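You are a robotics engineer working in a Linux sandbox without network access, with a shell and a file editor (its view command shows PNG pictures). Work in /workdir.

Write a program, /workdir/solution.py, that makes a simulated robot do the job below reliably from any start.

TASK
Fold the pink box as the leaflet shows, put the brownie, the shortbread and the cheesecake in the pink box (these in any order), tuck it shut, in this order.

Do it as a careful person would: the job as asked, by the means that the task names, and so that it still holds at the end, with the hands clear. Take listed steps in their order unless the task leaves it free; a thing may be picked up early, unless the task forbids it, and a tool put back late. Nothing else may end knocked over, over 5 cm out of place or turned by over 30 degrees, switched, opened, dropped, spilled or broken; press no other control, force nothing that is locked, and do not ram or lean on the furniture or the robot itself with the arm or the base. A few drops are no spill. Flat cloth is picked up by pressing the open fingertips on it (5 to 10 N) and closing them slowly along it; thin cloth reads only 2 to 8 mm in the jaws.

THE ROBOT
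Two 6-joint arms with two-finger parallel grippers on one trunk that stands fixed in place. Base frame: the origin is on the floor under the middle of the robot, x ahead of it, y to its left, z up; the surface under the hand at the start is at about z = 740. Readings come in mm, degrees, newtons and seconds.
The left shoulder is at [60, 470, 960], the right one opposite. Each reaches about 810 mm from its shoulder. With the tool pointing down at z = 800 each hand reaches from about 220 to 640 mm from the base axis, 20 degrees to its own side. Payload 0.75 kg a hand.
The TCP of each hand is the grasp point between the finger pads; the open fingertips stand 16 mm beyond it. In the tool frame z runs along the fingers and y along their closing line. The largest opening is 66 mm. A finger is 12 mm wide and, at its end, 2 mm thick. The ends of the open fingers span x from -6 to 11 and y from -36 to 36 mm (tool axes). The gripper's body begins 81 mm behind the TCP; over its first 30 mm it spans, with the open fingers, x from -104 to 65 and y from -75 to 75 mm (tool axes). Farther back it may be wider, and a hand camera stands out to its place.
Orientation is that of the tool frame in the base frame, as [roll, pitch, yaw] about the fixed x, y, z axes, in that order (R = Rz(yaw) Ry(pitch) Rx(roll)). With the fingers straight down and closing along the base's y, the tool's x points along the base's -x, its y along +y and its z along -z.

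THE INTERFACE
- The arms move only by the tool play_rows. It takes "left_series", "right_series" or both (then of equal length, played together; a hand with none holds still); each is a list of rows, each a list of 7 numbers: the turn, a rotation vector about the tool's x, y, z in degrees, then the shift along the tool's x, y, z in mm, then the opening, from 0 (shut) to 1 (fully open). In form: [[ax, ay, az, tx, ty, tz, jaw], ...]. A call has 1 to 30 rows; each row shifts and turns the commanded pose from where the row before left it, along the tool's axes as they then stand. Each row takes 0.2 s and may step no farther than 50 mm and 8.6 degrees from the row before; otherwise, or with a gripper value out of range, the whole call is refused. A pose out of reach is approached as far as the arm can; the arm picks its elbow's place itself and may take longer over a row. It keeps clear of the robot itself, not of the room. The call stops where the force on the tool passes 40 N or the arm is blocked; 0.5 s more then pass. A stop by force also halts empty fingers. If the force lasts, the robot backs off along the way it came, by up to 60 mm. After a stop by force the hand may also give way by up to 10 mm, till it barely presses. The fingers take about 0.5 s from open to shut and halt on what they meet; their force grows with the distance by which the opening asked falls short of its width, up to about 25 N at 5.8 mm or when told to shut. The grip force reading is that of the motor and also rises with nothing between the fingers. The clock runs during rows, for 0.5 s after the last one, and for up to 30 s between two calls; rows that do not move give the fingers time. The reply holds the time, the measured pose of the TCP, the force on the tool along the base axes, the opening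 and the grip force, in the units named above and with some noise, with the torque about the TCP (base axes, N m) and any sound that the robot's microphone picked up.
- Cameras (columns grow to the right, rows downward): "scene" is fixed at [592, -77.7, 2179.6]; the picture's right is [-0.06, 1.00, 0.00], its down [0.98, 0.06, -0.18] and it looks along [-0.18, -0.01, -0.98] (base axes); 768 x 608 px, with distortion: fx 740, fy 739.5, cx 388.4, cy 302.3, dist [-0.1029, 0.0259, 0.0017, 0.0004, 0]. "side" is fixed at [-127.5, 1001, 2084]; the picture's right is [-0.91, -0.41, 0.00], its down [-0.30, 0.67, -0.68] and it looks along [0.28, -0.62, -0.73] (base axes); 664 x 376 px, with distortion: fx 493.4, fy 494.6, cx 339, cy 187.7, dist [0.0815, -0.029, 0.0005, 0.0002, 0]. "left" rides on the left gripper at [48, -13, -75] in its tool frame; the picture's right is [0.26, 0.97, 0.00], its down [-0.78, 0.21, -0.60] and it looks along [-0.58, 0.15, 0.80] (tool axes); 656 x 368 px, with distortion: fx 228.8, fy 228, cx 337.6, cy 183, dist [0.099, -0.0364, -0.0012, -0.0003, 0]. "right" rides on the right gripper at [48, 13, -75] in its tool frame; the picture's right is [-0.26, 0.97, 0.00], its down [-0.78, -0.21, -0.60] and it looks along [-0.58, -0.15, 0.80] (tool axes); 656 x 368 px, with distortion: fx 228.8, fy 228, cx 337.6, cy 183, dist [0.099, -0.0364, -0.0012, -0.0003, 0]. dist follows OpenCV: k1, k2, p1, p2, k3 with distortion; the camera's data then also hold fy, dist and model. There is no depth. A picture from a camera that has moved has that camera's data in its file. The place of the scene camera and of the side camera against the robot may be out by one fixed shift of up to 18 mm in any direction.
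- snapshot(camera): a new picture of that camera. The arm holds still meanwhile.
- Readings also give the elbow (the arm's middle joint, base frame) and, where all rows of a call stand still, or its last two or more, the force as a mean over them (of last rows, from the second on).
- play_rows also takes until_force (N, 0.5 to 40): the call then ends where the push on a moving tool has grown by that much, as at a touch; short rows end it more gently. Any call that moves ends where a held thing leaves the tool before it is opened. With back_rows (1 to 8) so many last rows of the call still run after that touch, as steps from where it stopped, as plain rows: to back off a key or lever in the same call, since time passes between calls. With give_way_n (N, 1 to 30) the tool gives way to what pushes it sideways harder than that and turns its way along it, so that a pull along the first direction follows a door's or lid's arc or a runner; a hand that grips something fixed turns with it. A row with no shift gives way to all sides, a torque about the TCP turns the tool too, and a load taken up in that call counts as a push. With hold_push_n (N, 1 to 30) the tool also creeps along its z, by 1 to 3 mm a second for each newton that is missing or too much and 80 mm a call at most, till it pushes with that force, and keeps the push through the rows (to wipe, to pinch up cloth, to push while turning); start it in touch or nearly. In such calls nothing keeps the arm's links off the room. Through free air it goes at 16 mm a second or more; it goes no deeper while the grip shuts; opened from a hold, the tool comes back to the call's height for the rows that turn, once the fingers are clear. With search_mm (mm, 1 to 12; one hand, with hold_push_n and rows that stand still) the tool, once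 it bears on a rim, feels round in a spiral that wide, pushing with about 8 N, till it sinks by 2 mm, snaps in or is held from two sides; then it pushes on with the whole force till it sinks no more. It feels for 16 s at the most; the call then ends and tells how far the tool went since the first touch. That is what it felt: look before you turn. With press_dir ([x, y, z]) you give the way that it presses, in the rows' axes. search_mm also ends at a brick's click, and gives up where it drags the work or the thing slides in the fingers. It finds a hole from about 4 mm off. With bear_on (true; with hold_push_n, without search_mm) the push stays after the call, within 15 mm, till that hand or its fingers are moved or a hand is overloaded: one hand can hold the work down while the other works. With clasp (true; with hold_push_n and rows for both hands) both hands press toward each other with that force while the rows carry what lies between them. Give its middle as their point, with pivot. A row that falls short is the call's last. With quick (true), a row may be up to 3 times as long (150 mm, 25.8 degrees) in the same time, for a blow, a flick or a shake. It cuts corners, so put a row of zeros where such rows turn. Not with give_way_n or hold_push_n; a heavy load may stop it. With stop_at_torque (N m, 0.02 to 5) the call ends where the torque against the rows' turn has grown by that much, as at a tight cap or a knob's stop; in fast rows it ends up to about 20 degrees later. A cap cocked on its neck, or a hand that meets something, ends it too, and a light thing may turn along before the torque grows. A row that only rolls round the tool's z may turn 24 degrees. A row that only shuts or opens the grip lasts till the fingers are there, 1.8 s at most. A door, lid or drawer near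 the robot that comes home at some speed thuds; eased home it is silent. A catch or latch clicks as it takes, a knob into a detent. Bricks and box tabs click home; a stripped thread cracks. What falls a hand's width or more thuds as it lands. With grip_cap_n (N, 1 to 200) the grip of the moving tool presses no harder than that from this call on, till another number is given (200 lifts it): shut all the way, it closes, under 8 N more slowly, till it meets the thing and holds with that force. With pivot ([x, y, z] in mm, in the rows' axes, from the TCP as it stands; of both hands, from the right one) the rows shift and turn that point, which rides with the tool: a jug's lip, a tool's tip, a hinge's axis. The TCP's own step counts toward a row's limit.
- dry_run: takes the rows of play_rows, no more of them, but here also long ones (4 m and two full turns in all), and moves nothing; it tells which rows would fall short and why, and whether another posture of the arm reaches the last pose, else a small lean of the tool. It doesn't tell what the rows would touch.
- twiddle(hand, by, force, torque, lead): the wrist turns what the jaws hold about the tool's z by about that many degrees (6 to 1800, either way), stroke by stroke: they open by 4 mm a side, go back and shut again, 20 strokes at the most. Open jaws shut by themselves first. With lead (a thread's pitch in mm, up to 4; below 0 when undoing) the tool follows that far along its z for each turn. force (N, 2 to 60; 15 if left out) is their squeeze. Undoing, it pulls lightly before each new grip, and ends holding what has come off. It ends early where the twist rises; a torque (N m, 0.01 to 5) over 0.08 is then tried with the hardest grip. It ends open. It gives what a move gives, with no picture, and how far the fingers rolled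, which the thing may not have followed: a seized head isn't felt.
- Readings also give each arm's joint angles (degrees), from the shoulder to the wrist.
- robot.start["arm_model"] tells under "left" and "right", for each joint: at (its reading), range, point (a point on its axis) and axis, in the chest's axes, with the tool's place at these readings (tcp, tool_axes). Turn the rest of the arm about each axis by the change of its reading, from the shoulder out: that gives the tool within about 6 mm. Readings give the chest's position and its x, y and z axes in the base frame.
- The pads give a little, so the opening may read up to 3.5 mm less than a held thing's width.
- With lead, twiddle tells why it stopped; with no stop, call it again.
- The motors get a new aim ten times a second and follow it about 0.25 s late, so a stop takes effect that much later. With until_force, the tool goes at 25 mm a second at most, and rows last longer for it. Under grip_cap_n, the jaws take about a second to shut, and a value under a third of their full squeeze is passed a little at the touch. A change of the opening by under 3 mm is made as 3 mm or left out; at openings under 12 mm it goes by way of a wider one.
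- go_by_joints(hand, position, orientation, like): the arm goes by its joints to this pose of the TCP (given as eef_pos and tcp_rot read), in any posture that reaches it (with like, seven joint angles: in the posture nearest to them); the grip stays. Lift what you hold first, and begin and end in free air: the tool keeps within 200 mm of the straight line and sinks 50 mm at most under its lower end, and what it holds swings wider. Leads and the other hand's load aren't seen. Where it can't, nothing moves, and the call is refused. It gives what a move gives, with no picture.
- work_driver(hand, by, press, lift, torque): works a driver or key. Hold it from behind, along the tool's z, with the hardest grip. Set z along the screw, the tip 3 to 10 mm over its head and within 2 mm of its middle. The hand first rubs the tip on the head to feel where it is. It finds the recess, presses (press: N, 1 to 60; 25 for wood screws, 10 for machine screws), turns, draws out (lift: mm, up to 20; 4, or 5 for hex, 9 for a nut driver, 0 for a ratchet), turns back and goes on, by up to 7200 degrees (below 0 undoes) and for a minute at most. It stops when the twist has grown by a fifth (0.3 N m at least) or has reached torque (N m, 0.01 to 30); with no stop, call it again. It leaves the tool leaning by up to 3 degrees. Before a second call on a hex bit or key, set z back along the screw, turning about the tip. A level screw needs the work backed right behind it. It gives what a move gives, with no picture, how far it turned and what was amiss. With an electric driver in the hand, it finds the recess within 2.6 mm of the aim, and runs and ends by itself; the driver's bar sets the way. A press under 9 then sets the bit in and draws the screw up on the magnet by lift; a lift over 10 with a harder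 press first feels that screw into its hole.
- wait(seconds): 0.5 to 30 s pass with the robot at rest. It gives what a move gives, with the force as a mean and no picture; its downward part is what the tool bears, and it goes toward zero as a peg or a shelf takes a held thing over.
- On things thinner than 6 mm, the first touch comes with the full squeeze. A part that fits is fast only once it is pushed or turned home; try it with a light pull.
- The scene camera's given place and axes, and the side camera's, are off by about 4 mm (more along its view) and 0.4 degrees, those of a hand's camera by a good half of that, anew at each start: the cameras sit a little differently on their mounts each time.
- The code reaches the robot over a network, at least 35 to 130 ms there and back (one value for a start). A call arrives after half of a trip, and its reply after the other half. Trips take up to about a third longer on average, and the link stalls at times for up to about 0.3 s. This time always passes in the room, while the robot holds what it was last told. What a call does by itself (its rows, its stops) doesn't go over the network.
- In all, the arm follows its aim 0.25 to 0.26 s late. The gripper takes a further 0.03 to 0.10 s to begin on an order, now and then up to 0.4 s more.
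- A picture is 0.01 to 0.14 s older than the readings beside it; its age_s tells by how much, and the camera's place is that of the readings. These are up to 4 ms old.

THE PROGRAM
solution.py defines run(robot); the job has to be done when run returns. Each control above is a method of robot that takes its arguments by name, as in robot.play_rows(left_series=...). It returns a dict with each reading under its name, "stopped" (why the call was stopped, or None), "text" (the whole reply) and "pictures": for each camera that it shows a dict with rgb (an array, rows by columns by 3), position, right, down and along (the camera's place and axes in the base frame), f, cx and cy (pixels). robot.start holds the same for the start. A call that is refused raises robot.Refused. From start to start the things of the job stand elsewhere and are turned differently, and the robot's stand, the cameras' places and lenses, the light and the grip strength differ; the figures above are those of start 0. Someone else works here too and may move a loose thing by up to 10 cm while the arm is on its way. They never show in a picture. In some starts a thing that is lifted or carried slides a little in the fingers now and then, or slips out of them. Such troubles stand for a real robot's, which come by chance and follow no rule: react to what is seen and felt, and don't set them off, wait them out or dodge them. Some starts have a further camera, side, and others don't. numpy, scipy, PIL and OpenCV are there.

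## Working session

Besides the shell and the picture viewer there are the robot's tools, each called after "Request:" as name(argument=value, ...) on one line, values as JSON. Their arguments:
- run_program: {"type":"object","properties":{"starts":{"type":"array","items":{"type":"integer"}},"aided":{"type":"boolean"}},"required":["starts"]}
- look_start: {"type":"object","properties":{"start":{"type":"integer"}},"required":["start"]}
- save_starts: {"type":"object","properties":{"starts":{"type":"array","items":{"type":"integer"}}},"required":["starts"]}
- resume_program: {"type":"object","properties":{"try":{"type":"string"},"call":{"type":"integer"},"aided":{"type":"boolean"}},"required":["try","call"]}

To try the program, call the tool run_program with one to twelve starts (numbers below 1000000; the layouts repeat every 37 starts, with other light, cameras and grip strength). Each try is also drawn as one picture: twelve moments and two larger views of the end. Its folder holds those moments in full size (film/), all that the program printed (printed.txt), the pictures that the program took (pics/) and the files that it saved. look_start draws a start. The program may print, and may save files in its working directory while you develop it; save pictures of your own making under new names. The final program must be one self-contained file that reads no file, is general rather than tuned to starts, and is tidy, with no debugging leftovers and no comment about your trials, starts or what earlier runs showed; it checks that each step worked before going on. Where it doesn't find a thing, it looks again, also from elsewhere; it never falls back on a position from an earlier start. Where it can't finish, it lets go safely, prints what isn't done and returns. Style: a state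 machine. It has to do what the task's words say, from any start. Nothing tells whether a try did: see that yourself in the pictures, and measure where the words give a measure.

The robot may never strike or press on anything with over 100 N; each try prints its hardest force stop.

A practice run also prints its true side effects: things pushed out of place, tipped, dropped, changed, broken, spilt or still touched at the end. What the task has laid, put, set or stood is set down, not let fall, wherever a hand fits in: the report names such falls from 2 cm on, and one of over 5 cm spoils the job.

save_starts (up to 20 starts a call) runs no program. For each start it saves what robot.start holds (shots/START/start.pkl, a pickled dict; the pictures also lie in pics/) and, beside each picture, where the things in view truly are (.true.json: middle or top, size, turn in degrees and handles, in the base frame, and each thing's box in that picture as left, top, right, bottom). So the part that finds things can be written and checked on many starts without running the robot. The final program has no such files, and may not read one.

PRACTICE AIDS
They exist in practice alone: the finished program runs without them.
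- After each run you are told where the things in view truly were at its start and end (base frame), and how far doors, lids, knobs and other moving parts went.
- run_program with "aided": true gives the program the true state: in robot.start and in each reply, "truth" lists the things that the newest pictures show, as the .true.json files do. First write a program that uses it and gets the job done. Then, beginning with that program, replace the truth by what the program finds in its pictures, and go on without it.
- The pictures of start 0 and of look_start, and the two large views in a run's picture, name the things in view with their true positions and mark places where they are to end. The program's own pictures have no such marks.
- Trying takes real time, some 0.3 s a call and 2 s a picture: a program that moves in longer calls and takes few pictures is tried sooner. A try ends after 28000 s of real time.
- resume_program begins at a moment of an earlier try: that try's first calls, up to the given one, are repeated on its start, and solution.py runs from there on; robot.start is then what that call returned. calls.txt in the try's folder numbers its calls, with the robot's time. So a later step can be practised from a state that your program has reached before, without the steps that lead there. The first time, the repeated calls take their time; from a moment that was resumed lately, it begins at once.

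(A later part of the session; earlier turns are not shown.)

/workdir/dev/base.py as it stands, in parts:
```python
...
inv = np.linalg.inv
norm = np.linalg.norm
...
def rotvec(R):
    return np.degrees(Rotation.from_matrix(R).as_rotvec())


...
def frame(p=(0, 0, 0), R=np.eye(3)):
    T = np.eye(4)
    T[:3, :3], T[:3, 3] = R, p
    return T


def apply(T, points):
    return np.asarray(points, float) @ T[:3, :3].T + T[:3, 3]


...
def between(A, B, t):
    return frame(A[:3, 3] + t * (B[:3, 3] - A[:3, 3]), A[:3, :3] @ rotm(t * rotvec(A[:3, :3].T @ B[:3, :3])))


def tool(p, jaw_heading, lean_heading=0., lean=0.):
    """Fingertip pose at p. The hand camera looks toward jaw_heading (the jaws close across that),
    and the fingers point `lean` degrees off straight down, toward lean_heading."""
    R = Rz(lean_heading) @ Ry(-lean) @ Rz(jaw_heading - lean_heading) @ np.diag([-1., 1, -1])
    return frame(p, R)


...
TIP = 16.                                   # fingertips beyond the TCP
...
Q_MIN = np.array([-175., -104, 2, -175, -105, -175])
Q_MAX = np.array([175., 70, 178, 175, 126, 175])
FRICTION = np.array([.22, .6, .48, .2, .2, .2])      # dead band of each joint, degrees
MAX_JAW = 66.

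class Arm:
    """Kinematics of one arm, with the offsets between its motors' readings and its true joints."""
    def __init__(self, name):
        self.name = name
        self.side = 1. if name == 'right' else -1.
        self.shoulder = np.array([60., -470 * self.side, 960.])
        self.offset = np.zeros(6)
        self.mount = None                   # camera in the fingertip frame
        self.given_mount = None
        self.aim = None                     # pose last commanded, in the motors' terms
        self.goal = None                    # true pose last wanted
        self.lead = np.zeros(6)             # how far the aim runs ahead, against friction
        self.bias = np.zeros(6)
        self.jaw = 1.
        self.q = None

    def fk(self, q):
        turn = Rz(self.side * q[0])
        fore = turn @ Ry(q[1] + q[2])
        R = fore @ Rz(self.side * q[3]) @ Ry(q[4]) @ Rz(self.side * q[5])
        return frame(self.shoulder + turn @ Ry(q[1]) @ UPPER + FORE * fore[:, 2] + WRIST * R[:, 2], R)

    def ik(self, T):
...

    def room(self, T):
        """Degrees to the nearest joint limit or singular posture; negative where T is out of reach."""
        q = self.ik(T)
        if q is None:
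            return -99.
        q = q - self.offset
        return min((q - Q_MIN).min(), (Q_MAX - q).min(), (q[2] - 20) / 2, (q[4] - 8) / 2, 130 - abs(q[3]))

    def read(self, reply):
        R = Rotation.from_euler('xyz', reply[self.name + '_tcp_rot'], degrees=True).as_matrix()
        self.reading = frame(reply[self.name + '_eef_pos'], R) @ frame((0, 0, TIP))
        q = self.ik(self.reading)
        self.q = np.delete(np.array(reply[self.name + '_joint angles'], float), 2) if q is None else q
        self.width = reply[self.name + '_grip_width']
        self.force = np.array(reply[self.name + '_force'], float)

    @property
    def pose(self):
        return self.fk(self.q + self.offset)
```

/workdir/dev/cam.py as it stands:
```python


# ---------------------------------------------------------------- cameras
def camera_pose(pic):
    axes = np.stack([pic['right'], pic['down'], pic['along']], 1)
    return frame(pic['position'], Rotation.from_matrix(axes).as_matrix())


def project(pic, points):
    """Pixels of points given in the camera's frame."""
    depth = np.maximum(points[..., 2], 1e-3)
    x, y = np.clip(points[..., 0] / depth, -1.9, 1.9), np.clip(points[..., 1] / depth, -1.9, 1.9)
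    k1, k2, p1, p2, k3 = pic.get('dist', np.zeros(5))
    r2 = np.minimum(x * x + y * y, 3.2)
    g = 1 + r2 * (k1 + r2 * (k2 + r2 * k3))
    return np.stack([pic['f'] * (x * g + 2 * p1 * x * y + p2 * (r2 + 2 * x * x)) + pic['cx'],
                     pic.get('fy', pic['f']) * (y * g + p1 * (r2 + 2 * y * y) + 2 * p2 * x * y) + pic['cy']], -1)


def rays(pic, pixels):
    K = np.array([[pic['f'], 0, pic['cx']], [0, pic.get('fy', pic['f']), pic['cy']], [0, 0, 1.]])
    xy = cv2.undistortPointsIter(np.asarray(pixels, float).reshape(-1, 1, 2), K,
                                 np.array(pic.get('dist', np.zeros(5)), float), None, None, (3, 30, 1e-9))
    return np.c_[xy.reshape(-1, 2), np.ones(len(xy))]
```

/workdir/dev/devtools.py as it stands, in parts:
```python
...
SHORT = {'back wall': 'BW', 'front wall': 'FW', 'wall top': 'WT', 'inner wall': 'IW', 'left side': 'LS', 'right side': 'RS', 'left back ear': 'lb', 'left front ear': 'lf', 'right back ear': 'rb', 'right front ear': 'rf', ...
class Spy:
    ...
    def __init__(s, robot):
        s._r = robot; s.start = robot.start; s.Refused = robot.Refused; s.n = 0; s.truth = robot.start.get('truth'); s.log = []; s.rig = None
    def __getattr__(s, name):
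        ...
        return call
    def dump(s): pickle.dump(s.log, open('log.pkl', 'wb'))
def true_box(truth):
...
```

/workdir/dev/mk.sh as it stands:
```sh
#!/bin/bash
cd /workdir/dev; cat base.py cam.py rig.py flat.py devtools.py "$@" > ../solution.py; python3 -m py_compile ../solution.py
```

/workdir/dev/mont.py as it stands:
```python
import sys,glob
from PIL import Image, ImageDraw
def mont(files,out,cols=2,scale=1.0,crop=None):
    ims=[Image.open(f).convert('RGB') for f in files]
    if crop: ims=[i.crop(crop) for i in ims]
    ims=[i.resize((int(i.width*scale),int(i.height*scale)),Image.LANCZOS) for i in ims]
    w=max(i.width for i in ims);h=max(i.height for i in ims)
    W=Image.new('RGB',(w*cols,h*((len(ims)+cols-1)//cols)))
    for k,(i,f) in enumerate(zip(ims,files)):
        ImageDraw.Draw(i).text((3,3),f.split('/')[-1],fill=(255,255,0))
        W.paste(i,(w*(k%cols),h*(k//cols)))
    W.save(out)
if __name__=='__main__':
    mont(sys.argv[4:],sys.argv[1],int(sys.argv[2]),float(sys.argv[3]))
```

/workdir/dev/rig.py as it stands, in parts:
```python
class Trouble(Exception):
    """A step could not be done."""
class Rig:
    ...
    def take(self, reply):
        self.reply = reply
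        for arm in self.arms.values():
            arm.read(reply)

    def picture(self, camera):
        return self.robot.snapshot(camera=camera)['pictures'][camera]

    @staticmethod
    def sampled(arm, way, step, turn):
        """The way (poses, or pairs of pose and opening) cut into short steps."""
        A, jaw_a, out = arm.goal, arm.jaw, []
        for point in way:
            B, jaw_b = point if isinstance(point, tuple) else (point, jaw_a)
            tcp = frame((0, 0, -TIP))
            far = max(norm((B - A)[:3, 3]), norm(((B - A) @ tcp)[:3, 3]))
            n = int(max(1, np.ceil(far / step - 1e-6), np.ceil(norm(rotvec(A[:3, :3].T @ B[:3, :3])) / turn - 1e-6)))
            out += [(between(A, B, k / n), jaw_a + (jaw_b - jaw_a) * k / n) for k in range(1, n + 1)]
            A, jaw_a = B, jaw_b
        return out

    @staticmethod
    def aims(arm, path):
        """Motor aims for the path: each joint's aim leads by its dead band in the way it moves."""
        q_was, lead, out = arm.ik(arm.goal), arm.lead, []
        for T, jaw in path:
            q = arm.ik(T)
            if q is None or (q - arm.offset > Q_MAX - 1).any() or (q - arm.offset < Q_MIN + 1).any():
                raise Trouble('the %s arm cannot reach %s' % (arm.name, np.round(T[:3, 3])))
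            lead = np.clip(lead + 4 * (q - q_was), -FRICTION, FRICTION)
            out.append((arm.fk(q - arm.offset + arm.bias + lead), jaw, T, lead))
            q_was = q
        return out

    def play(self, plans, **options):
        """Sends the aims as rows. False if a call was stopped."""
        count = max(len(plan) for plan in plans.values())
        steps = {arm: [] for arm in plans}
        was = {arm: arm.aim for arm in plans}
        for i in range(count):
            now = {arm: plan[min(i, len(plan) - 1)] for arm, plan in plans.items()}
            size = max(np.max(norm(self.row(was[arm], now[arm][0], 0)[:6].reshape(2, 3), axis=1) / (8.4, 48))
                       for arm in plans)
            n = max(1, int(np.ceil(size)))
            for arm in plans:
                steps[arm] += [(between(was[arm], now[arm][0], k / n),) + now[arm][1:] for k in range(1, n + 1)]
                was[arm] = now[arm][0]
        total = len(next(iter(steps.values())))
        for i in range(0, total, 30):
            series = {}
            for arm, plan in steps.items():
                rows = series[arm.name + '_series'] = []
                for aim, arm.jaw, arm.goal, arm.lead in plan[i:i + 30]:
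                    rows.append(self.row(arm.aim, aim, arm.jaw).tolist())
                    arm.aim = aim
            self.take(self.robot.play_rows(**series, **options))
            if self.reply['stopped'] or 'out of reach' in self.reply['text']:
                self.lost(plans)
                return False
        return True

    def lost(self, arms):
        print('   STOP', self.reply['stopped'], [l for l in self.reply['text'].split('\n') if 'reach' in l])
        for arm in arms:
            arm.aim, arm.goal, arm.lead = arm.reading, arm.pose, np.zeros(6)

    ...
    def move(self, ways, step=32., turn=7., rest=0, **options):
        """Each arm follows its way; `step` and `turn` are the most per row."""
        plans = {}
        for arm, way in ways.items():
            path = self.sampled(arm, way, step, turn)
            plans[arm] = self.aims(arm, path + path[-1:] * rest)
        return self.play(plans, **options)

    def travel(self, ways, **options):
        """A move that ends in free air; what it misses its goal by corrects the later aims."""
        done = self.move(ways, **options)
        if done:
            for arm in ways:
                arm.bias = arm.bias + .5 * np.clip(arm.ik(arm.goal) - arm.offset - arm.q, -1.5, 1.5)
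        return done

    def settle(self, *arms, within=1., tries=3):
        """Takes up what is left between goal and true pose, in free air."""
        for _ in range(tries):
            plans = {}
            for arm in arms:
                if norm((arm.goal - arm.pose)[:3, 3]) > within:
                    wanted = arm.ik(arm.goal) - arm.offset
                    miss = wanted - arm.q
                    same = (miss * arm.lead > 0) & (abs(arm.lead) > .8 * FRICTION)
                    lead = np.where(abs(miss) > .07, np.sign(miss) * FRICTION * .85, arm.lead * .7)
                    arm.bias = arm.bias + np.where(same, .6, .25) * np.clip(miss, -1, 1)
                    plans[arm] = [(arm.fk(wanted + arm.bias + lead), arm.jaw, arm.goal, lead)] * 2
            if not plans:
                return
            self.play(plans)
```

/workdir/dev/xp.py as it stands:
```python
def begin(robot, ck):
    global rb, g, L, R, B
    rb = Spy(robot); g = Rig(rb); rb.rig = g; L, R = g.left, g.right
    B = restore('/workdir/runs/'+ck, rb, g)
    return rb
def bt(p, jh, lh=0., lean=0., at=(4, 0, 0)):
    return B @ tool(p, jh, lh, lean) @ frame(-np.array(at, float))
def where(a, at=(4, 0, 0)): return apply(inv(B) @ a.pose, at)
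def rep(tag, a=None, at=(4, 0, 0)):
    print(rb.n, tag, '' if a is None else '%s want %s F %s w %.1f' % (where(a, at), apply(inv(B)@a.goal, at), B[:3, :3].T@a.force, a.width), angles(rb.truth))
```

View /tmp/m.png

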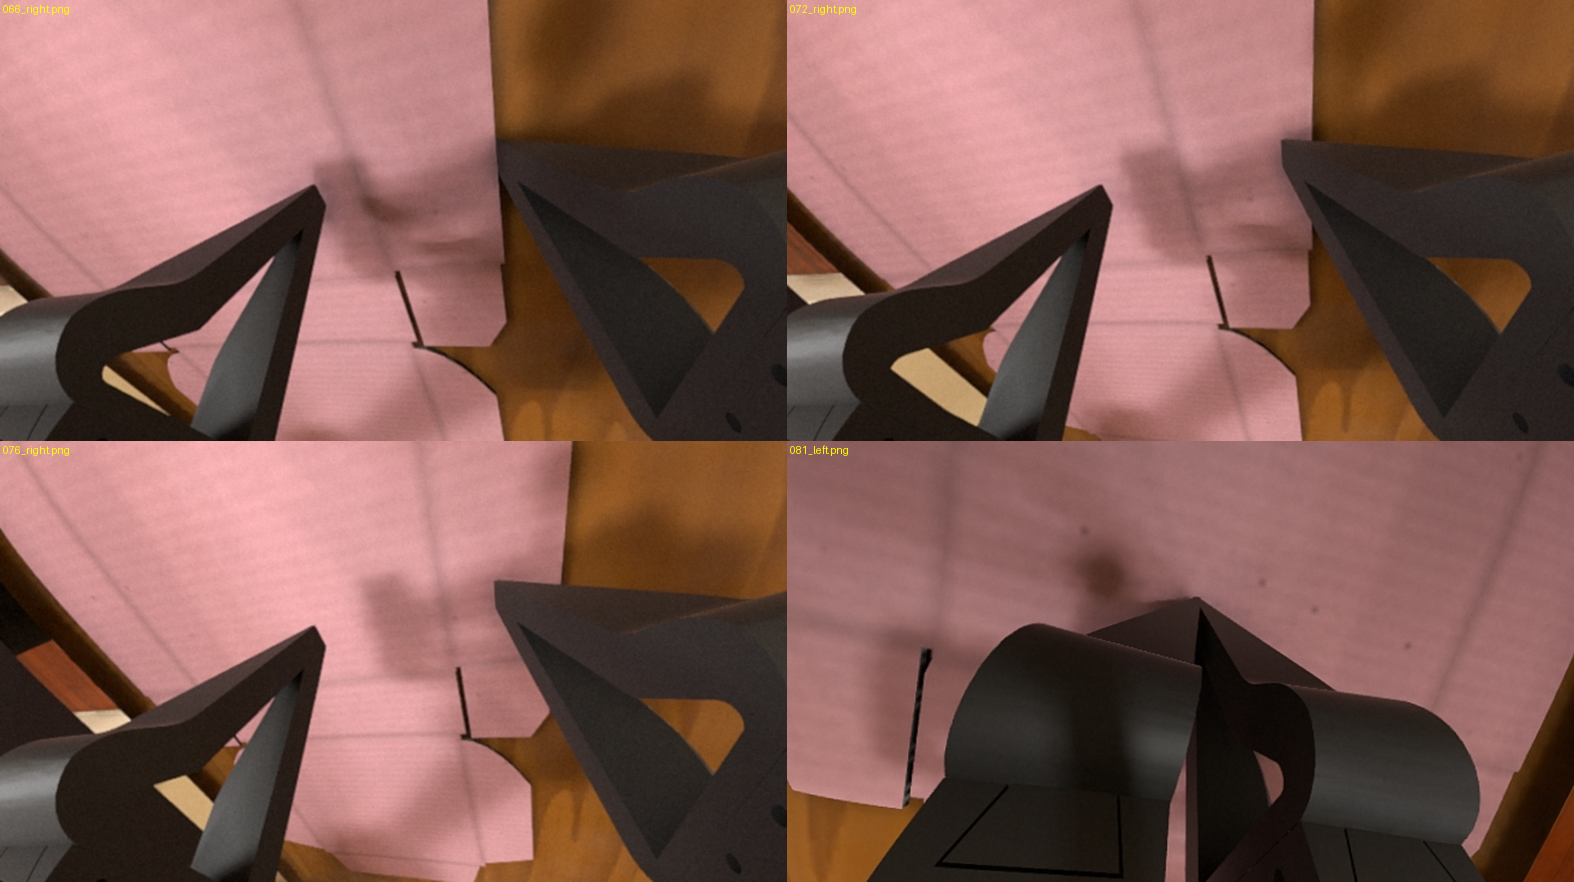

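View /workdir/runs/010_start18/film.png

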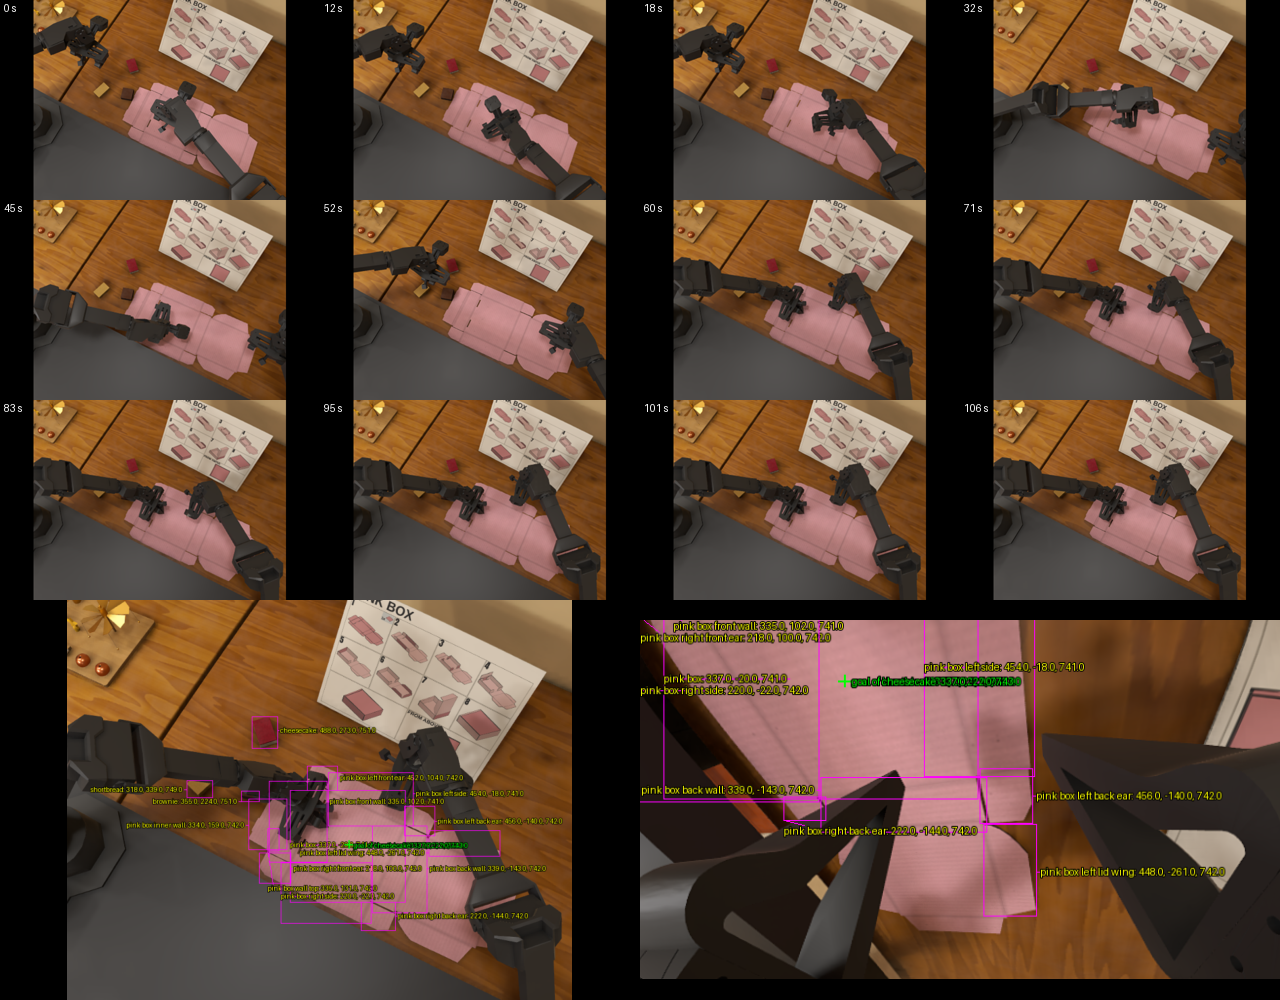

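```bash
cd /workdir; python3 - <<'E'
import re
s=open('dev/base.py').read()
s=s.replace("MAX_JAW = 66.","STIFFNESS = np.array([43., 265, 227, 10.4, 37, 10.4])      # N m / rad\nMAX_JAW = 66.")
s=s.replace("        self.jaw = 1.\n","        self.jaw = 1.\n        self.push = np.zeros(3)             # force that the fingertips are to press with\n")
s=s.replace("    def room(self, T):",'''    def jacobian(self, q):
        """Fingertip millimetres per joint degree."""
        p = self.fk(q)[:3, 3]
        return np.stack([(self.fk(q + .01 * e)[:3, 3] - p) / .01 for e in np.eye(6)], 1)

    def wind_up(self, q, force):
        """Degrees by which the joints' aims must run ahead to press with this force."""
        if not np.any(force):
            return np.zeros(6)
        return np.degrees(np.degrees(self.jacobian(q).T @ force) / 1000 / STIFFNESS)

    def room(self, T):''')
s=s.replace("        self.force = np.array(reply[self.name + '_force'], float)\n","        self.force = np.array(reply[self.name + '_force'], float)\n        self.torque = np.array(reply[self.name + '_ft_torque'], float)\n")
open('dev/base.py','w').write(s)
s=open('dev/rig.py').read()
a=s.index("    @staticmethod\n    def sampled"); b=s.index("    def play(self")
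s=s[:a]+'''    @staticmethod
    def sampled(arm, way, step, turn):
        """The way cut into short steps. Its points are poses, or (pose, opening) or (pose, opening, force)."""
        A, jaw_a, push_a, out = arm.goal, arm.jaw, arm.push, []
        for point in way:
            B, jaw_b, push_b = ((point if isinstance(point, tuple) else (point,)) + (None, None))[:3]
            jaw_b = jaw_a if jaw_b is None else jaw_b
            push_b = np.zeros(3) if push_b is None else np.asarray(push_b, float)
            tcp = frame((0, 0, -TIP))
            far = max(norm((B - A)[:3, 3]), norm(((B - A) @ tcp)[:3, 3]), norm(push_b - push_a))
            n = int(max(1, np.ceil(far / step - 1e-6), np.ceil(norm(rotvec(A[:3, :3].T @ B[:3, :3])) / turn - 1e-6)))
            out += [(between(A, B, t), jaw_a + (jaw_b - jaw_a) * t, push_a + (push_b - push_a) * t)
                    for t in np.arange(1, n + 1) / n]
            A, jaw_a, push_a = B, jaw_b, push_b
        return out

    @staticmethod
    def aims(arm, path):
        """Motor aims for the path: each joint's aim leads by its dead band in the way it moves."""
        q_was, lead, out = arm.ik(arm.goal), arm.lead, []
        for T, jaw, push in path:
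            q = arm.ik(T)
            if q is None or (q - arm.offset > Q_MAX - 1).any() or (q - arm.offset < Q_MIN + 1).any():
                raise Trouble('the %s arm cannot reach %s' % (arm.name, np.round(T[:3, 3])))
            lead = np.clip(lead + 4 * (q - q_was), -FRICTION, FRICTION)
            out.append((arm.fk(q - arm.offset + arm.bias + lead + arm.wind_up(q, push)), jaw, T, lead, push))
            q_was = q
        return out

'''+s[b:]
s=s.replace("for aim, arm.jaw, arm.goal, arm.lead in plan","for aim, arm.jaw, arm.goal, arm.lead, arm.push in plan")
s=s.replace("arm.aim, arm.goal, arm.lead = arm.reading, arm.pose, np.zeros(6)","arm.aim, arm.goal, arm.lead, arm.push = arm.reading, arm.pose, np.zeros(6), np.zeros(3)")
s=s.replace("arm.jaw, arm.goal, lead)] * 2","arm.jaw, arm.goal, lead, arm.push)] * 2")
open('dev/rig.py','w').write(s)
s=open('dev/devtools.py').read()
s=s.replace("s.log = []; s.rig = None","s.log = []; s.rig = None; s.dyn = []")
s=s.replace("            return r\n        return call","""            if s.rig is not None and name != 'snapshot':
                s.dyn.append(dict(n=s.n, t=r['time_s'], truth=s.truth, arms={h: dict(aim=a.aim, goal=a.goal, lead=a.lead, bias=a.bias, push=a.push, offset=a.offset, pos=r[h+'_eef_pos'], rot=r[h+'_tcp_rot'], F=r[h+'_force'], M=r[h+'_ft_torque'], w=r[h+'_grip_width']) for h, a in s.rig.arms.items()}))
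            return r
        return call""")
s=s.replace("def dump(s): pickle.dump(s.log, open('log.pkl', 'wb'))","def dump(s): pickle.dump(s.log, open('log.pkl', 'wb')); pickle.dump(s.dyn, open('dyn.pkl', 'wb'))")
open('dev/devtools.py','w').write(s)
E
cat > dev/e7.py <<'E'
def F(u, v, z): return B[:3, :3] @ np.array([u, v, z], float)
def ang(n='LS'):
    for t in rb.truth:
        if 'now' in t and SHORT[t['name'][9:]] == n: return t['now']
def run(robot):
    global B
    begin(robot, '009_start18/ck_cal.pkl')
    g.picture('scene')
    H = lambda z: bt([60, -10, z], 0, 180, 25, (10, 0, 0))
    print(apply(inv(B)@H(0), [(10, 0, 0), (-6, 0, 0)]))
    g.travel({L: [H(20)]}); g.move({L: [H(5)]}, step=5); rep('near', L, (10, 0, 0))
    for f in (2, 4, 8, 12):
        g.move({L: [(H(3), 0, (0, 0, -f))]}, step=2); rep('hold%d' % f, L, (10, 0, 0))
    at = (4, 33, 0)
    for lean, down, push in ((10, 6, 4), (25, 6, 4), (25, 6, 8), (0, 6, 6), (40, 6, 6)):
        P = lambda v, z: bt([-50, v, z], 180, 90, lean, at)
        print('VAR', lean, down, push, [round(R.room(P(-150, z))) for z in (0, 20, 50)])
        if R.room(P(-150, 0)) < 2: continue
        try:
            g.travel({R: [(P(-152, 40), 1.), P(-152, 10)]})
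            g.move({R: [P(-152, 1), (P(-152, 0), 1, F(0, 0, -down))]}, step=3); rep('down', R, at)
            g.move({R: [(P(-143, 0), 1, F(0, 1, -down)), (P(-143, 0), 1, F(0, push, -down))]}, step=2); rep('in', R, at)
            g.picture('right')
            g.move({R: [(P(-143, 0), 1, F(0, push, 0))]}, step=2); rep('unload', R, at)
            for z in (3, 6, 12):
                g.move({R: [(P(-143+z/8, z), 1, F(0, push, 0))]}, step=1); rep('up%d' % z, R, at)
            g.picture('right')
            g.move({R: [P(-155, 14)]}, step=5); rep('off', R, at)
        except Trouble as e: print(e)
    rb.dump()
E
dev/mk.sh xp.py e7.py
```

```text
(no output)
```

Request:
resume_program(try="009_start18", call=37, aided=true)

```text
start 18: the program ran to its end; ended at 75 s after 17 calls; force stops 0; side effects: treat box is still touched; picture: runs/011_start18/film.png
truly, at the start (base frame, mm): pink box middle [335.0, -12.0, 741.0], turned -178.0 degrees; brownie middle [355.0, 224.0, 751.0], turned -164.0 degrees; pink box inside top [335.0, -14.0, 743.0], turned -178.0 degrees; shortbread middle [318.0, 339.0, 749.0], turned 163.0 degrees; cheesecake middle [488.0, 273.0, 751.0], turned -134.0 degrees; pink box right side middle [218.0, -16.0, 741.0], turned to 0.0 degrees (shut 90.0, open 0.0); pink box back wall middle [339.0, -135.0, 741.0], turned to -0.0 degrees (shut 90.0, open 0.0); pink box right back ear middle [222.0, -138.0, 741.0], turned to 0.0 degrees (shut 90.0, open 0.0); pink box front wall middle [331.0, 110.0, 741.0], turned to -0.0 degrees (shut 90.0, open 0.0); pink box right front ear middle [214.0, 106.0, 741.0], turned to -0.0 degrees (shut 90.0, open 0.0); pink box left side middle [452.0, -8.0, 741.0], turned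 to 0.0 degrees (shut 90.0, open 0.0); pink box wall top middle [330.0, 139.0, 741.0], turned to -0.0 degrees (shut 90.0, open 0.0); pink box left back ear middle [456.0, -130.0, 741.0], turned to 0.0 degrees (shut 90.0, open 0.0); pink box inner wall middle [329.0, 167.0, 741.0], turned to 0.0 degrees (shut 90.0, open 0.0); pink box left front ear middle [447.0, 114.0, 741.0], turned to -0.0 degrees (shut 90.0, open 0.0); pink box lid middle [343.0, -251.0, 741.0], turned to 0.0 degrees (shut 90.0, open 0.0)
truly, at the end (base frame, mm): pink box middle [330.0, -14.0, 741.0], turned 179.0 degrees; brownie middle [355.0, 224.0, 751.0], turned -164.0 degrees; pink box inside top [330.0, -16.0, 743.0], turned 179.0 degrees; shortbread middle [318.0, 339.0, 749.0], turned 163.0 degrees; cheesecake middle [488.0, 273.0, 751.0], turned -134.0 degrees; pink box front wall middle [331.0, 108.0, 742.0], turned to 0.1 degrees (shut 90.0, open 0.0); pink box left side middle [447.0, -16.0, 742.0], turned to 1.1 degrees (shut 90.0, open 0.0); pink box wall top middle [331.0, 137.0, 742.0], turned to -0.0 degrees (shut 90.0, open 0.0); pink box left back ear middle [445.0, -137.0, 742.0], turned to 0.0 degrees (shut 90.0, open 0.0); pink box inner wall middle [332.0, 165.0, 742.0], turned to -0.0 degrees (shut 90.0, open 0.0); pink box left front ear middle [448.0, 107.0, 742.0], turned to 0.0 degrees (shut 90.0, open 0.0); pink box right front ear middle [214.0, 110.0, 742.0], turned to 0.0 degrees (shut 90.0, open 0.0); pink box right side middle [212.0, -13.0, 742.0], turned to 0.1 degrees (shut 90.0, open 0.0); pink box back wall middle [328.0, -137.0, 742.0], turned to 0.0 degrees (shut 90.0, open 0.0); pink box left lid wing middle [434.0, -258.0, 742.0], turned to 0.1 degrees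 (shut 90.0, open 0.0); pink box lid middle [327.0, -254.0, 742.0], turned to -0.0 degrees (shut 90.0, open 0.0)
truly, parts that move: pink box right side turns from 90 (shut) to 0 (open) degrees: 0 at the start, 0 to 0.1 on the way, 0.1 at the end; pink box back wall turns from 90 (shut) to 0 (open) degrees: -0 at the start, -0 to -0 on the way, 0 at the end; pink box right back ear turns from 90 (shut) to 0 (open) degrees: 0 at the start, 0 to 0 on the way, 0 at the end; pink box front wall turns from 90 (shut) to 0 (open) degrees: -0 at the start, -0 to 0.1 on the way, 0.1 at the end; pink box right front ear turns from 90 (shut) to 0 (open) degrees: -0 at the start, -0 to -0 on the way, 0 at the end; pink box left side turns from 90 (shut) to 0 (open) degrees: 0 at the start, 0 to 1.1 on the way, 1.1 at the end; pink box wall top turns from 90 (shut) to 0 (open) degrees: -0 at the start, -0 to -0 on the way, -0 at the end; pink box left back ear turns from 90 (shut) to 0 (open) degrees: 0 at the start, 0 to 0 on the way, 0 at the end
[[ 60.  -10.    0. ]
 [ 74.5 -10.   -6.8]]
40 near [ 58.9 -12.8   8.5] want [ 60. -10.   5.] F [4.3 4.2 5. ] w 0.0  | [335, -13, 741] y-178 t0
41 hold2 [ 57.9 -13.2   8.6] want [ 60. -10.   3.] F [ 7.3  5.3 12.2] w 0.0  | [335, -14, 741] y-178 t0
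42 hold4 [ 57.  -13.6   8.3] want [ 60. -10.   3.] F [ 3.9  1.6 12.1] w 0.0  | [336, -14, 741] y-178 t0
43 hold8 [ 57.  -13.4   8.1] want [ 60. -10.   3.] F [ 3.3  2.  14.7] w 0.0  | [336, -14, 741] y-178 t0
44 hold12 [ 57.  -13.2   8. ] want [ 60. -10.   3.] F [ 1.9  2.3 15.7] w 0.0  | [336, -14, 741] y-178 t0
VAR 10 6 4 [2, 3, 5]
VAR 25 6 4 [-99, -99, -99]
VAR 25 6 8 [-99, -99, -99]
VAR 0 6 6 [11, 13, 16]
46 down [ -50.  -152.7    2.7] want [ -50. -152.    0.] F [-5.1  3.1 11.1] w 65.9  | [336, -14, 741] y-178 t0
47 in [ -48.5 -141.1    1.1] want [ -50. -143.    0.] F [ -2.3 -14.    3.3] w 65.9  | [334, -14, 741] y-179 t0
49 unload [ -49.  -139.9    0.9] want [ -50. -143.    0.] F [ -2.5 -12.7  -1.7] w 65.9  | [333, -14, 741] y-179 t0
50 up3 [ -49.3 -139.1    1. ] want [ -50.  -142.6    3. ] F [  1.4 -17.3  -2.7] w 65.9  | [332, -14, 741] y-179 t0
51 up6 [ -51.  -137.2    1.3] want [ -50.  -142.2    6. ] F [  2.4 -15.6  -3.4] w 65.9  | [331, -14, 741] y180 t0
52 up12 [-18.3 -96.5   3.9] want [ -50.  -141.5   12. ] F [ 7.4 -6.8 -4.2] w 65.9 LS=1 | [330, -14, 741] y179 t0
54 off [ -48.4 -155.3   15.2] want [ -50. -155.   14.] F [-7.1  8.1  1.6] w 65.9 LS=1 | [330, -14, 741] y179 t0
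VAR 40 6 6 [-99, -99, -99]
```

```bash
cd /workdir; cat > dev/a4.py <<'E'
import sys,pickle
exec(open('/workdir/dev/base.py').read())
np.set_printoptions(precision=2, suppress=True, linewidth=220)
rows=[]
for run in sys.argv[1:]:
  for d in pickle.load(open(f'/workdir/runs/{run}/dyn.pkl','rb')):
    for h,a in d['arms'].items():
        A=Arm(h); T=frame(a['pos'],Rotation.from_euler('xyz',a['rot'],degrees=True).as_matrix())@frame((0,0,TIP))
        q=A.ik(T); qa=A.ik(a['aim']); tcp=frame((0,0,-TIP)); T0=A.fk(q)@tcp
        J=np.stack([np.r_[((A.fk(q+.01*e)@tcp)-T0)[:3,3]/1000, np.radians(rotvec((A.fk(q+.01*e)@tcp)[:3,:3]@T0[:3,:3].T))]/np.radians(.01) for e in np.eye(6)],1)
        tau=-J.T@np.r_[a['F'],a['M']]
        rows.append((h,qa-q,tau)); print(d['n'],h[0],qa-q,tau)
E=np.array([r[1] for r in rows]);Tq=np.array([r[2] for r in rows])
for j in range(6):
    p=np.polyfit(np.radians(E[:,j]),Tq[:,j],1); print(j,p,np.std(Tq[:,j]-np.polyval(p,np.radians(E[:,j]))))
E
python3 dev/a4.py 011_start18; python3 dev/mont.py /tmp/m.png 2 1.2 runs/011_start18/pics/*right.png
```

```text
39 l [ 0.49  0.26 -0.31  1.31 -0.42 -0.18] [ 0.08  0.21 -1.29  0.25 -0.69  0.09]
39 r [ 0.25  0.67 -0.75 -0.59  0.16  0.62] [ 0.13  0.02 -0.91  0.19 -0.65  0.05]
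40 l [ 0.51  0.6  -0.25  1.22 -0.21 -1.05] [-0.62  1.2  -1.17 -0.01 -0.96 -0.05]
40 r [ 0.25  0.64 -0.72 -0.59  0.15  0.62] [-0.03 -0.06 -0.72  0.1  -0.46  0.09]
41 l [ 0.52  0.95  0.2   1.29 -0.59 -1.14] [-0.19  4.26 -0.36 -0.13 -1.01 -0.09]
41 r [ 0.25  0.63 -0.68 -0.59  0.12  0.61] [ 0.23  0.04 -0.82  0.23 -0.59  0.07]
42 l [ 0.43  1.08  0.37  0.78 -0.18 -0.76] [ 0.33  5.17  1.61 -0.19 -0.22  0.  ]
42 r [ 0.23  0.62 -0.66 -0.59  0.12  0.6 ] [-0.1  -0.33 -1.11  0.   -0.59  0.03]
43 l [ 0.29  1.51  0.73  0.92  0.03 -1.05] [ 0.03  6.54  2.42 -0.37 -0.13 -0.03]
43 r [ 0.23  0.6  -0.62 -0.59  0.1   0.6 ] [ 0.05 -0.16 -0.95  0.09 -0.58  0.05]
44 l [ 0.22  1.92  1.1   0.64  0.12 -0.8 ] [-0.41  7.41  3.24 -0.53  0.14 -0.04]
44 r [ 0.22  0.59 -0.61 -0.59  0.09  0.58] [ 0.41  0.1  -0.61  0.27 -0.48  0.04]
45 l [ 0.25  1.89  1.16  0.59  0.   -0.56] [ 0.33  7.83  3.65 -0.37  0.37  0.05]
45 r [ 0.27  0.35 -0.32 -0.45 -0.1   0.41] [-0.05 -1.22 -2.62  0.08 -1.96  0.03]
46 l [ 0.26  1.88  1.18  0.59 -0.01 -0.56] [-0.01  7.54  3.27 -0.43  0.17  0.  ]
46 r [ 0.3   1.39  0.58 -0.45 -0.39  0.17] [ 0.76  4.85  1.06  0.02 -1.46  0.13]
47 l [ 0.2   1.91  1.19  0.74 -0.24 -0.75] [ 0.09  9.21  3.7  -0.47  0.05  0.  ]
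47 r [3.92 0.08 1.41 1.9  0.57 0.03] [ 6.51  3.9   3.91  2.36  2.08 -0.07]
49 l [ 0.16  1.92  1.22  0.96 -0.38 -0.99] [ 0.11  9.57  3.64 -0.43 -0.05  0.04]
49 r [ 3.92 -0.64  0.95  1.76  0.31 -0.03] [ 6.06  0.68  1.99  2.16  1.67 -0.09]
50 l [ 0.23  1.92  1.22  0.82 -0.55 -0.71] [ 0.    9.33  3.37 -0.39 -0.16  0.07]
50 r [ 3.94 -0.85  0.79  1.69  1.01  0.03] [ 6.27  1.43  3.69  2.21  2.97 -0.04]
51 l [ 0.13  1.97  1.13  0.79 -0.47 -0.76] [-0.76  8.87  2.72 -0.39 -0.52  0.08]
51 r [ 3.95 -0.94  0.45  1.71  1.01  0.03] [ 5.18  0.92  3.35  1.81  2.85 -0.06]
52 l [ 0.06  1.94  1.15  0.77 -0.48 -0.72] [-0.53  8.38  3.05 -0.48 -0.28  0.01]
52 r [-0.49 -1.04  0.06 -0.13  0.54  0.07] [ 0.23 -0.28  2.06  0.05  2.09  0.  ]
54 l [ 0.07  1.94  1.16  0.78 -0.49 -0.72] [-0.27  8.6   3.11 -0.46 -0.28  0.  ]
54 r [-0.25  0.33 -0.42 -0.51  0.05 -0.05] [-0.14 -1.05 -2.63 -0.15 -2.07 -0.08]
0 [90.56 -0.33] 0.4798645204645203
1 [191.4   0.8] 2.220386296567342
2 [148.11   0.32] 0.8997938978781675
3 [25.85 -0.05] 0.7505067458078328
4 [127.36  -0.02] 0.8438469676298277
5 [1.73 0.02] 0.0555271329843576
```

View /tmp/m.png

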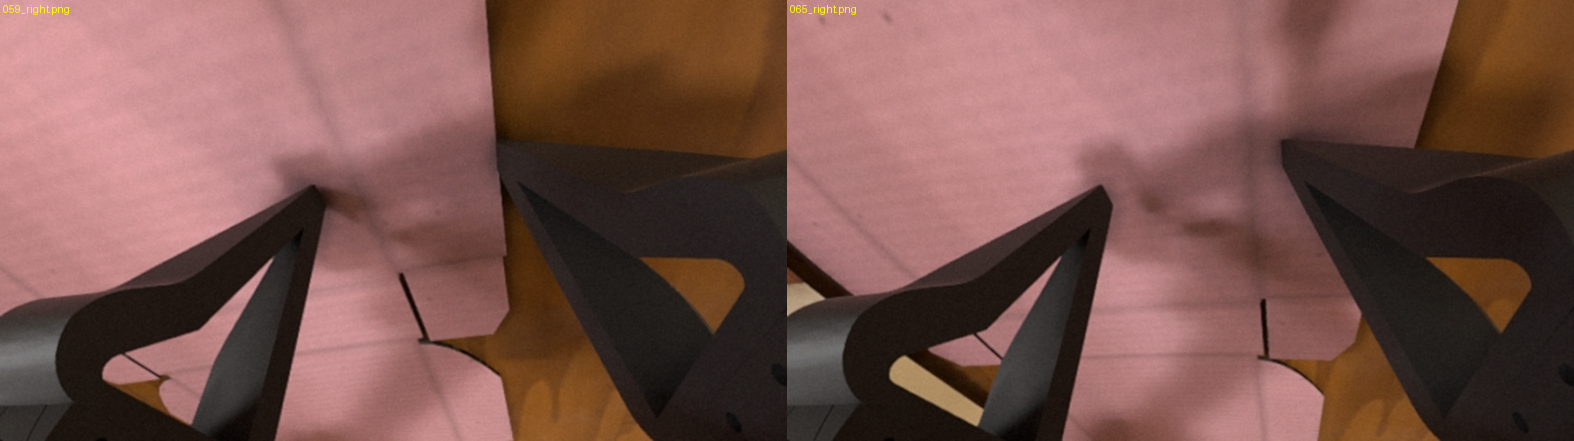

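```bash
cd /workdir; sed -i 's/STIFFNESS = np.array(\[43., 265, 227, 10.4, 37, 10.4\])/STIFFNESS = np.array([95., 265, 190, 57, 80, 20])/' dev/base.py
cat >> dev/xp.py <<'E'
def F(u, v, z): return B[:3, :3] @ np.array([u, v, z], float)
def ang(n='LS'):
    for t in rb.truth:
        if 'now' in t and SHORT[t['name'][9:]] == n: return t['now']
E
cat > dev/e8.py <<'E'
def run(robot):
    global B
    begin(robot, '009_start18/ck_cal.pkl')
    g.picture('scene')
    T = lambda z: tool([520, -230, 740+z], 60)
    g.travel({R: [(T(100), 0), T(10)]})
    g.move({R: [T(1), (T(0), 0, (0, 0, -12))]}, step=3); print(R.pose[:3, 3])
    for f in [(0, 0, -20), (6, 0, -20), (0, 0, -20), (-6, 0, -20), (0, 0, -20), (0, 6, -20), (0, 0, -20), (0, -6, -20), (0, 0, -20), (0, 0, -12), (0, 0, -26), (0, 0, -6)]:
        g.move({R: [(T(0), 0, f)]}, step=3, rest=3); print(f, R.pose[:3, 3], R.force)
    g.move({R: [T(0), T(10)]}, step=4); g.travel({R: [T(80)]})
    H = lambda z: bt([60, -10, z], 0, 180, 25, (-1, 0, 0))
    g.travel({L: [H(20)]}); g.move({L: [H(4)]}, step=5); rep('near', L, (-1, 0, 0))
    g.move({L: [(H(3), 0, (0, 0, -14))]}, step=3); rep('hold', L, (-1, 0, 0))
    at = (4, 33, 0)
    for lean, down, push in ((8, 4, 2), (8, 4, 4), (8, 4, 7)):
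        P = lambda v, z: bt([-60, v, z], 180, 90, lean, at)
        print('VAR', lean, down, push, [round(R.room(P(-150, z))) for z in (0, 20, 50)])
        try:
            g.travel({R: [(P(-152, 30), 1.), P(-152, 10)]})
            g.move({R: [P(-152, 1), (P(-152, 0), 1, F(0, 0, -down))]}, step=3); rep('down', R, at)
            g.move({R: [(P(-143, 0), 1, F(0, 1, -down)), (P(-143, 0), 1, F(0, push, -down))]}, step=2); rep('in', R, at)
            g.picture('right')
            g.move({R: [(P(-143, 0), 1, F(0, push, 0))]}, step=2); rep('unload', R, at)
            for z in (2, 4, 6, 9, 12):
                g.move({R: [(P(-143+z/8, z), 1, F(0, push, 0))]}, step=1); rep('up%d' % z, R, at)
            g.picture('right')
            g.move({R: [P(-155, 14)]}, step=5); rep('off', R, at)
            if (ang() or 0) > 4: break
        except Trouble as e: print(e)
    rb.dump()
E
dev/mk.sh xp.py e8.py
```

```text
(no output)
```

Request:
resume_program(try="009_start18", call=37, aided=true)

```text
start 18: the program ran to its end; ended at 134 s after 56 calls; force stops 0; side effects: treat box is still touched; picture: runs/012_start18/film.png
truly, at the start (base frame, mm): pink box middle [335.0, -12.0, 741.0], turned -178.0 degrees; brownie middle [355.0, 224.0, 751.0], turned -164.0 degrees; pink box inside top [335.0, -14.0, 743.0], turned -178.0 degrees; shortbread middle [318.0, 339.0, 749.0], turned 163.0 degrees; cheesecake middle [488.0, 273.0, 751.0], turned -134.0 degrees; pink box right side middle [218.0, -16.0, 741.0], turned to 0.0 degrees (shut 90.0, open 0.0); pink box back wall middle [339.0, -135.0, 741.0], turned to -0.0 degrees (shut 90.0, open 0.0); pink box right back ear middle [222.0, -138.0, 741.0], turned to 0.0 degrees (shut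 90.0, open 0.0); pink box front wall middle [331.0, 110.0, 741.0], turned to -0.0 degrees (shut 90.0, open 0.0); pink box right front ear middle [214.0, 106.0, 741.0], turned to -0.0 degrees (shut 90.0, open 0.0); pink box left side middle [452.0, -8.0, 741.0], turned to 0.0 degrees (shut 90.0, open 0.0); pink box wall top middle [330.0, 139.0, 741.0], turned to -0.0 degrees (shut 90.0, open 0.0); pink box left back ear middle [456.0, -130.0, 741.0], turned to 0.0 degrees (shut 90.0, open 0.0); pink box inner wall middle [329.0, 167.0, 741.0], turned to 0.0 degrees (shut 90.0, open 0.0); pink box left front ear middle [447.0, 114.0, 741.0], turned to -0.0 degrees (shut 90.0, open 0.0); pink box lid middle [343.0, -251.0, 741.0], turned to 0.0 degrees (shut 90.0, open 0.0)
truly, at the end (base frame, mm): pink box middle [329.0, -14.0, 741.0], turned 179.0 degrees; brownie middle [355.0, 224.0, 751.0], turned -164.0 degrees; pink box inside top [329.0, -16.0, 743.0], turned 179.0 degrees; shortbread middle [318.0, 339.0, 749.0], turned 163.0 degrees; cheesecake middle [488.0, 273.0, 751.0], turned -134.0 degrees; pink box front wall middle [331.0, 108.0, 741.0], turned to 0.0 degrees (shut 90.0, open 0.0); pink box left side middle [446.0, -15.0, 742.0], turned to 0.9 degrees (shut 90.0, open 0.0); pink box left back ear middle [445.0, -137.0, 742.0], turned to 0.0 degrees (shut 90.0, open 0.0); pink box wall top middle [331.0, 137.0, 742.0], turned to -0.0 degrees (shut 90.0, open 0.0); pink box inner wall middle [331.0, 166.0, 742.0], turned to -0.0 degrees (shut 90.0, open 0.0); pink box left front ear middle [448.0, 107.0, 742.0], turned to 0.0 degrees (shut 90.0, open 0.0); pink box right front ear middle [214.0, 110.0, 742.0], turned to 0.0 degrees (shut 90.0, open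 0.0); pink box right side middle [212.0, -13.0, 742.0], turned to 0.0 degrees (shut 90.0, open 0.0); pink box back wall middle [328.0, -136.0, 741.0], turned to 0.0 degrees (shut 90.0, open 0.0); pink box left lid wing middle [433.0, -258.0, 741.0], turned to 0.0 degrees (shut 90.0, open 0.0); pink box lid middle [326.0, -253.0, 742.0], turned to -0.0 degrees (shut 90.0, open 0.0)
truly, parts that move: pink box right side turns from 90 (shut) to 0 (open) degrees: 0 at the start, 0 to 0 on the way, 0 at the end; pink box back wall turns from 90 (shut) to 0 (open) degrees: -0 at the start, -0 to -0 on the way, 0 at the end; pink box right back ear turns from 90 (shut) to 0 (open) degrees: 0 at the start, 0 to 0 on the way, 0 at the end; pink box front wall turns from 90 (shut) to 0 (open) degrees: -0 at the start, -0 to -0 on the way, 0 at the end; pink box right front ear turns from 90 (shut) to 0 (open) degrees: -0 at the start, -0 to -0 on the way, 0 at the end; pink box left side turns from 90 (shut) to 0 (open) degrees: 0 at the start, 0 to 3.8 on the way, 0.9 at the end; pink box wall top turns from 90 (shut) to 0 (open) degrees: -0 at the start, -0 to -0 on the way, -0 at the end; pink box left back ear turns from 90 (shut) to 0 (open) degrees: 0 at the start, 0 to 0 on the way, 0 at the end
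334, -13, 741] y-178 t0
66 up9 [ -63.7 -141.     2.4] want [ -60.  -141.9    9. ] F [ 4.4 -8.1 -4.9] w 65.9 LS=2 | [334, -13, 741] y-179 t0
67 up12 [ -64.4 -140.6    3.7] want [ -60.  -141.5   12. ] F [  6.3 -10.1  -4.7] w 65.9 LS=4 | [333, -13, 741] y-179 t0
69 off [ -61.2 -154.7   14. ] want [ -60. -155.   14.] F [-8.4 10.3  1.8] w 65.9 LS=1 | [333, -13, 741] y-179 t0
VAR 8 4 4 [7, 9, 11]
71 down [ -61.4 -152.3    0.3] want [ -60. -152.   -0.] F [-4.2  4.6  8. ] w 65.9 LS=1 | [333, -13, 741] y-179 t0
72 in [ -60.5 -140.6    0.2] want [ -60. -143.   -0.] F [-2.8 -0.4  2.9] w 65.9 LS=1 | [333, -13, 741] y-179 t0
74 unload [ -60.5 -140.5    1.3] want [ -60. -143.   -0.] F [-6.4  3.1  0.1] w 65.9 LS=2 | [333, -13, 741] y-179 t0
75 up2 [ -60.5 -140.4    0.9] want [ -60.  -142.8    2. ] F [  4.9 -10.5  -1.9] w 65.9 LS=2 | [333, -13, 741] y-179 t0
76 up4 [ -61.1 -140.     0.4] want [ -60.  -142.5    4. ] F [  8.1 -13.3  -2.2] w 65.9 LS=1 | [333, -13, 741] y-179 t0
77 up6 [ -61.3 -139.8    0.5] want [ -60.  -142.3    6. ] F [  6.3 -13.2  -3.6] w 65.9 LS=1 | [333, -13, 741] y-179 t0
78 up9 [ -61.7 -139.     1.3] want [ -60.  -141.9    9. ] F [  8.4 -12.9  -4.1] w 65.9 LS=2 | [332, -13, 741] y-179 t0
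79 up12 [ -62.8 -138.     2.4] want [ -60.  -141.5   12. ] F [  6.1 -11.4  -5.5] w 65.9 LS=3 | [332, -14, 741] y-180 t0
81 off [ -59.5 -153.5   12.9] want [ -60. -155.   14.] F [-8.6  8.9  1.7] w 65.9 LS=1 | [332, -14, 741] y-180 t0
VAR 8 4 7 [7, 9, 11]
83 down [ -60.5 -152.6    0. ] want [ -60. -152.   -0.] F [-1.7  0.3  9.4] w 65.9 LS=1 | [332, -14, 741] y-180 t0
84 in [ -61.3 -142.     0.2] want [ -60. -143.   -0.] F [  3.2 -10.5   5.2] w 65.9 LS=1 | [332, -14, 741] y-180 t0
86 unload [ -60.2 -137.5   -0.1] want [ -60. -143.   -0.] F [  3.6 -10.3   2.6] w 65.9  | [331, -14, 741] y-180 t0
87 up2 [ -60.3 -137.3    0. ] want [ -60.  -142.8    2. ] F [ 3.4 -9.4 -1.2] w 65.9  | [331, -14, 741] y-180 t0
88 up4 [ -60.5 -137.1    0. ] want [ -60.  -142.5    4. ] F [  3.7 -10.7  -2.2] w 65.9  | [331, -14, 741] y-180 t0
89 up6 [ -61.  -136.4    0.2] want [ -60.  -142.3    6. ] F [  5.2 -11.9  -3.5] w 65.9  | [331, -14, 741] y180 t0
90 up9 [ -61.9 -135.5    0.4] want [ -60.  -141.9    9. ] F [  6.4 -13.1  -3.7] w 65.9 LS=1 | [330, -14, 741] y180 t0
91 up12 [ -62.5 -135.     1.8] want [ -60.  -141.5   12. ] F [  5.7 -13.3  -3.3] w 65.9 LS=2 | [329, -14, 741] y179 t0
93 off [ -60.3 -153.6   12.7] want [ -60. -155.   14.] F [-6.4  8.1  0.6] w 65.9 LS=1 | [329, -14, 741] y179 t0
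```

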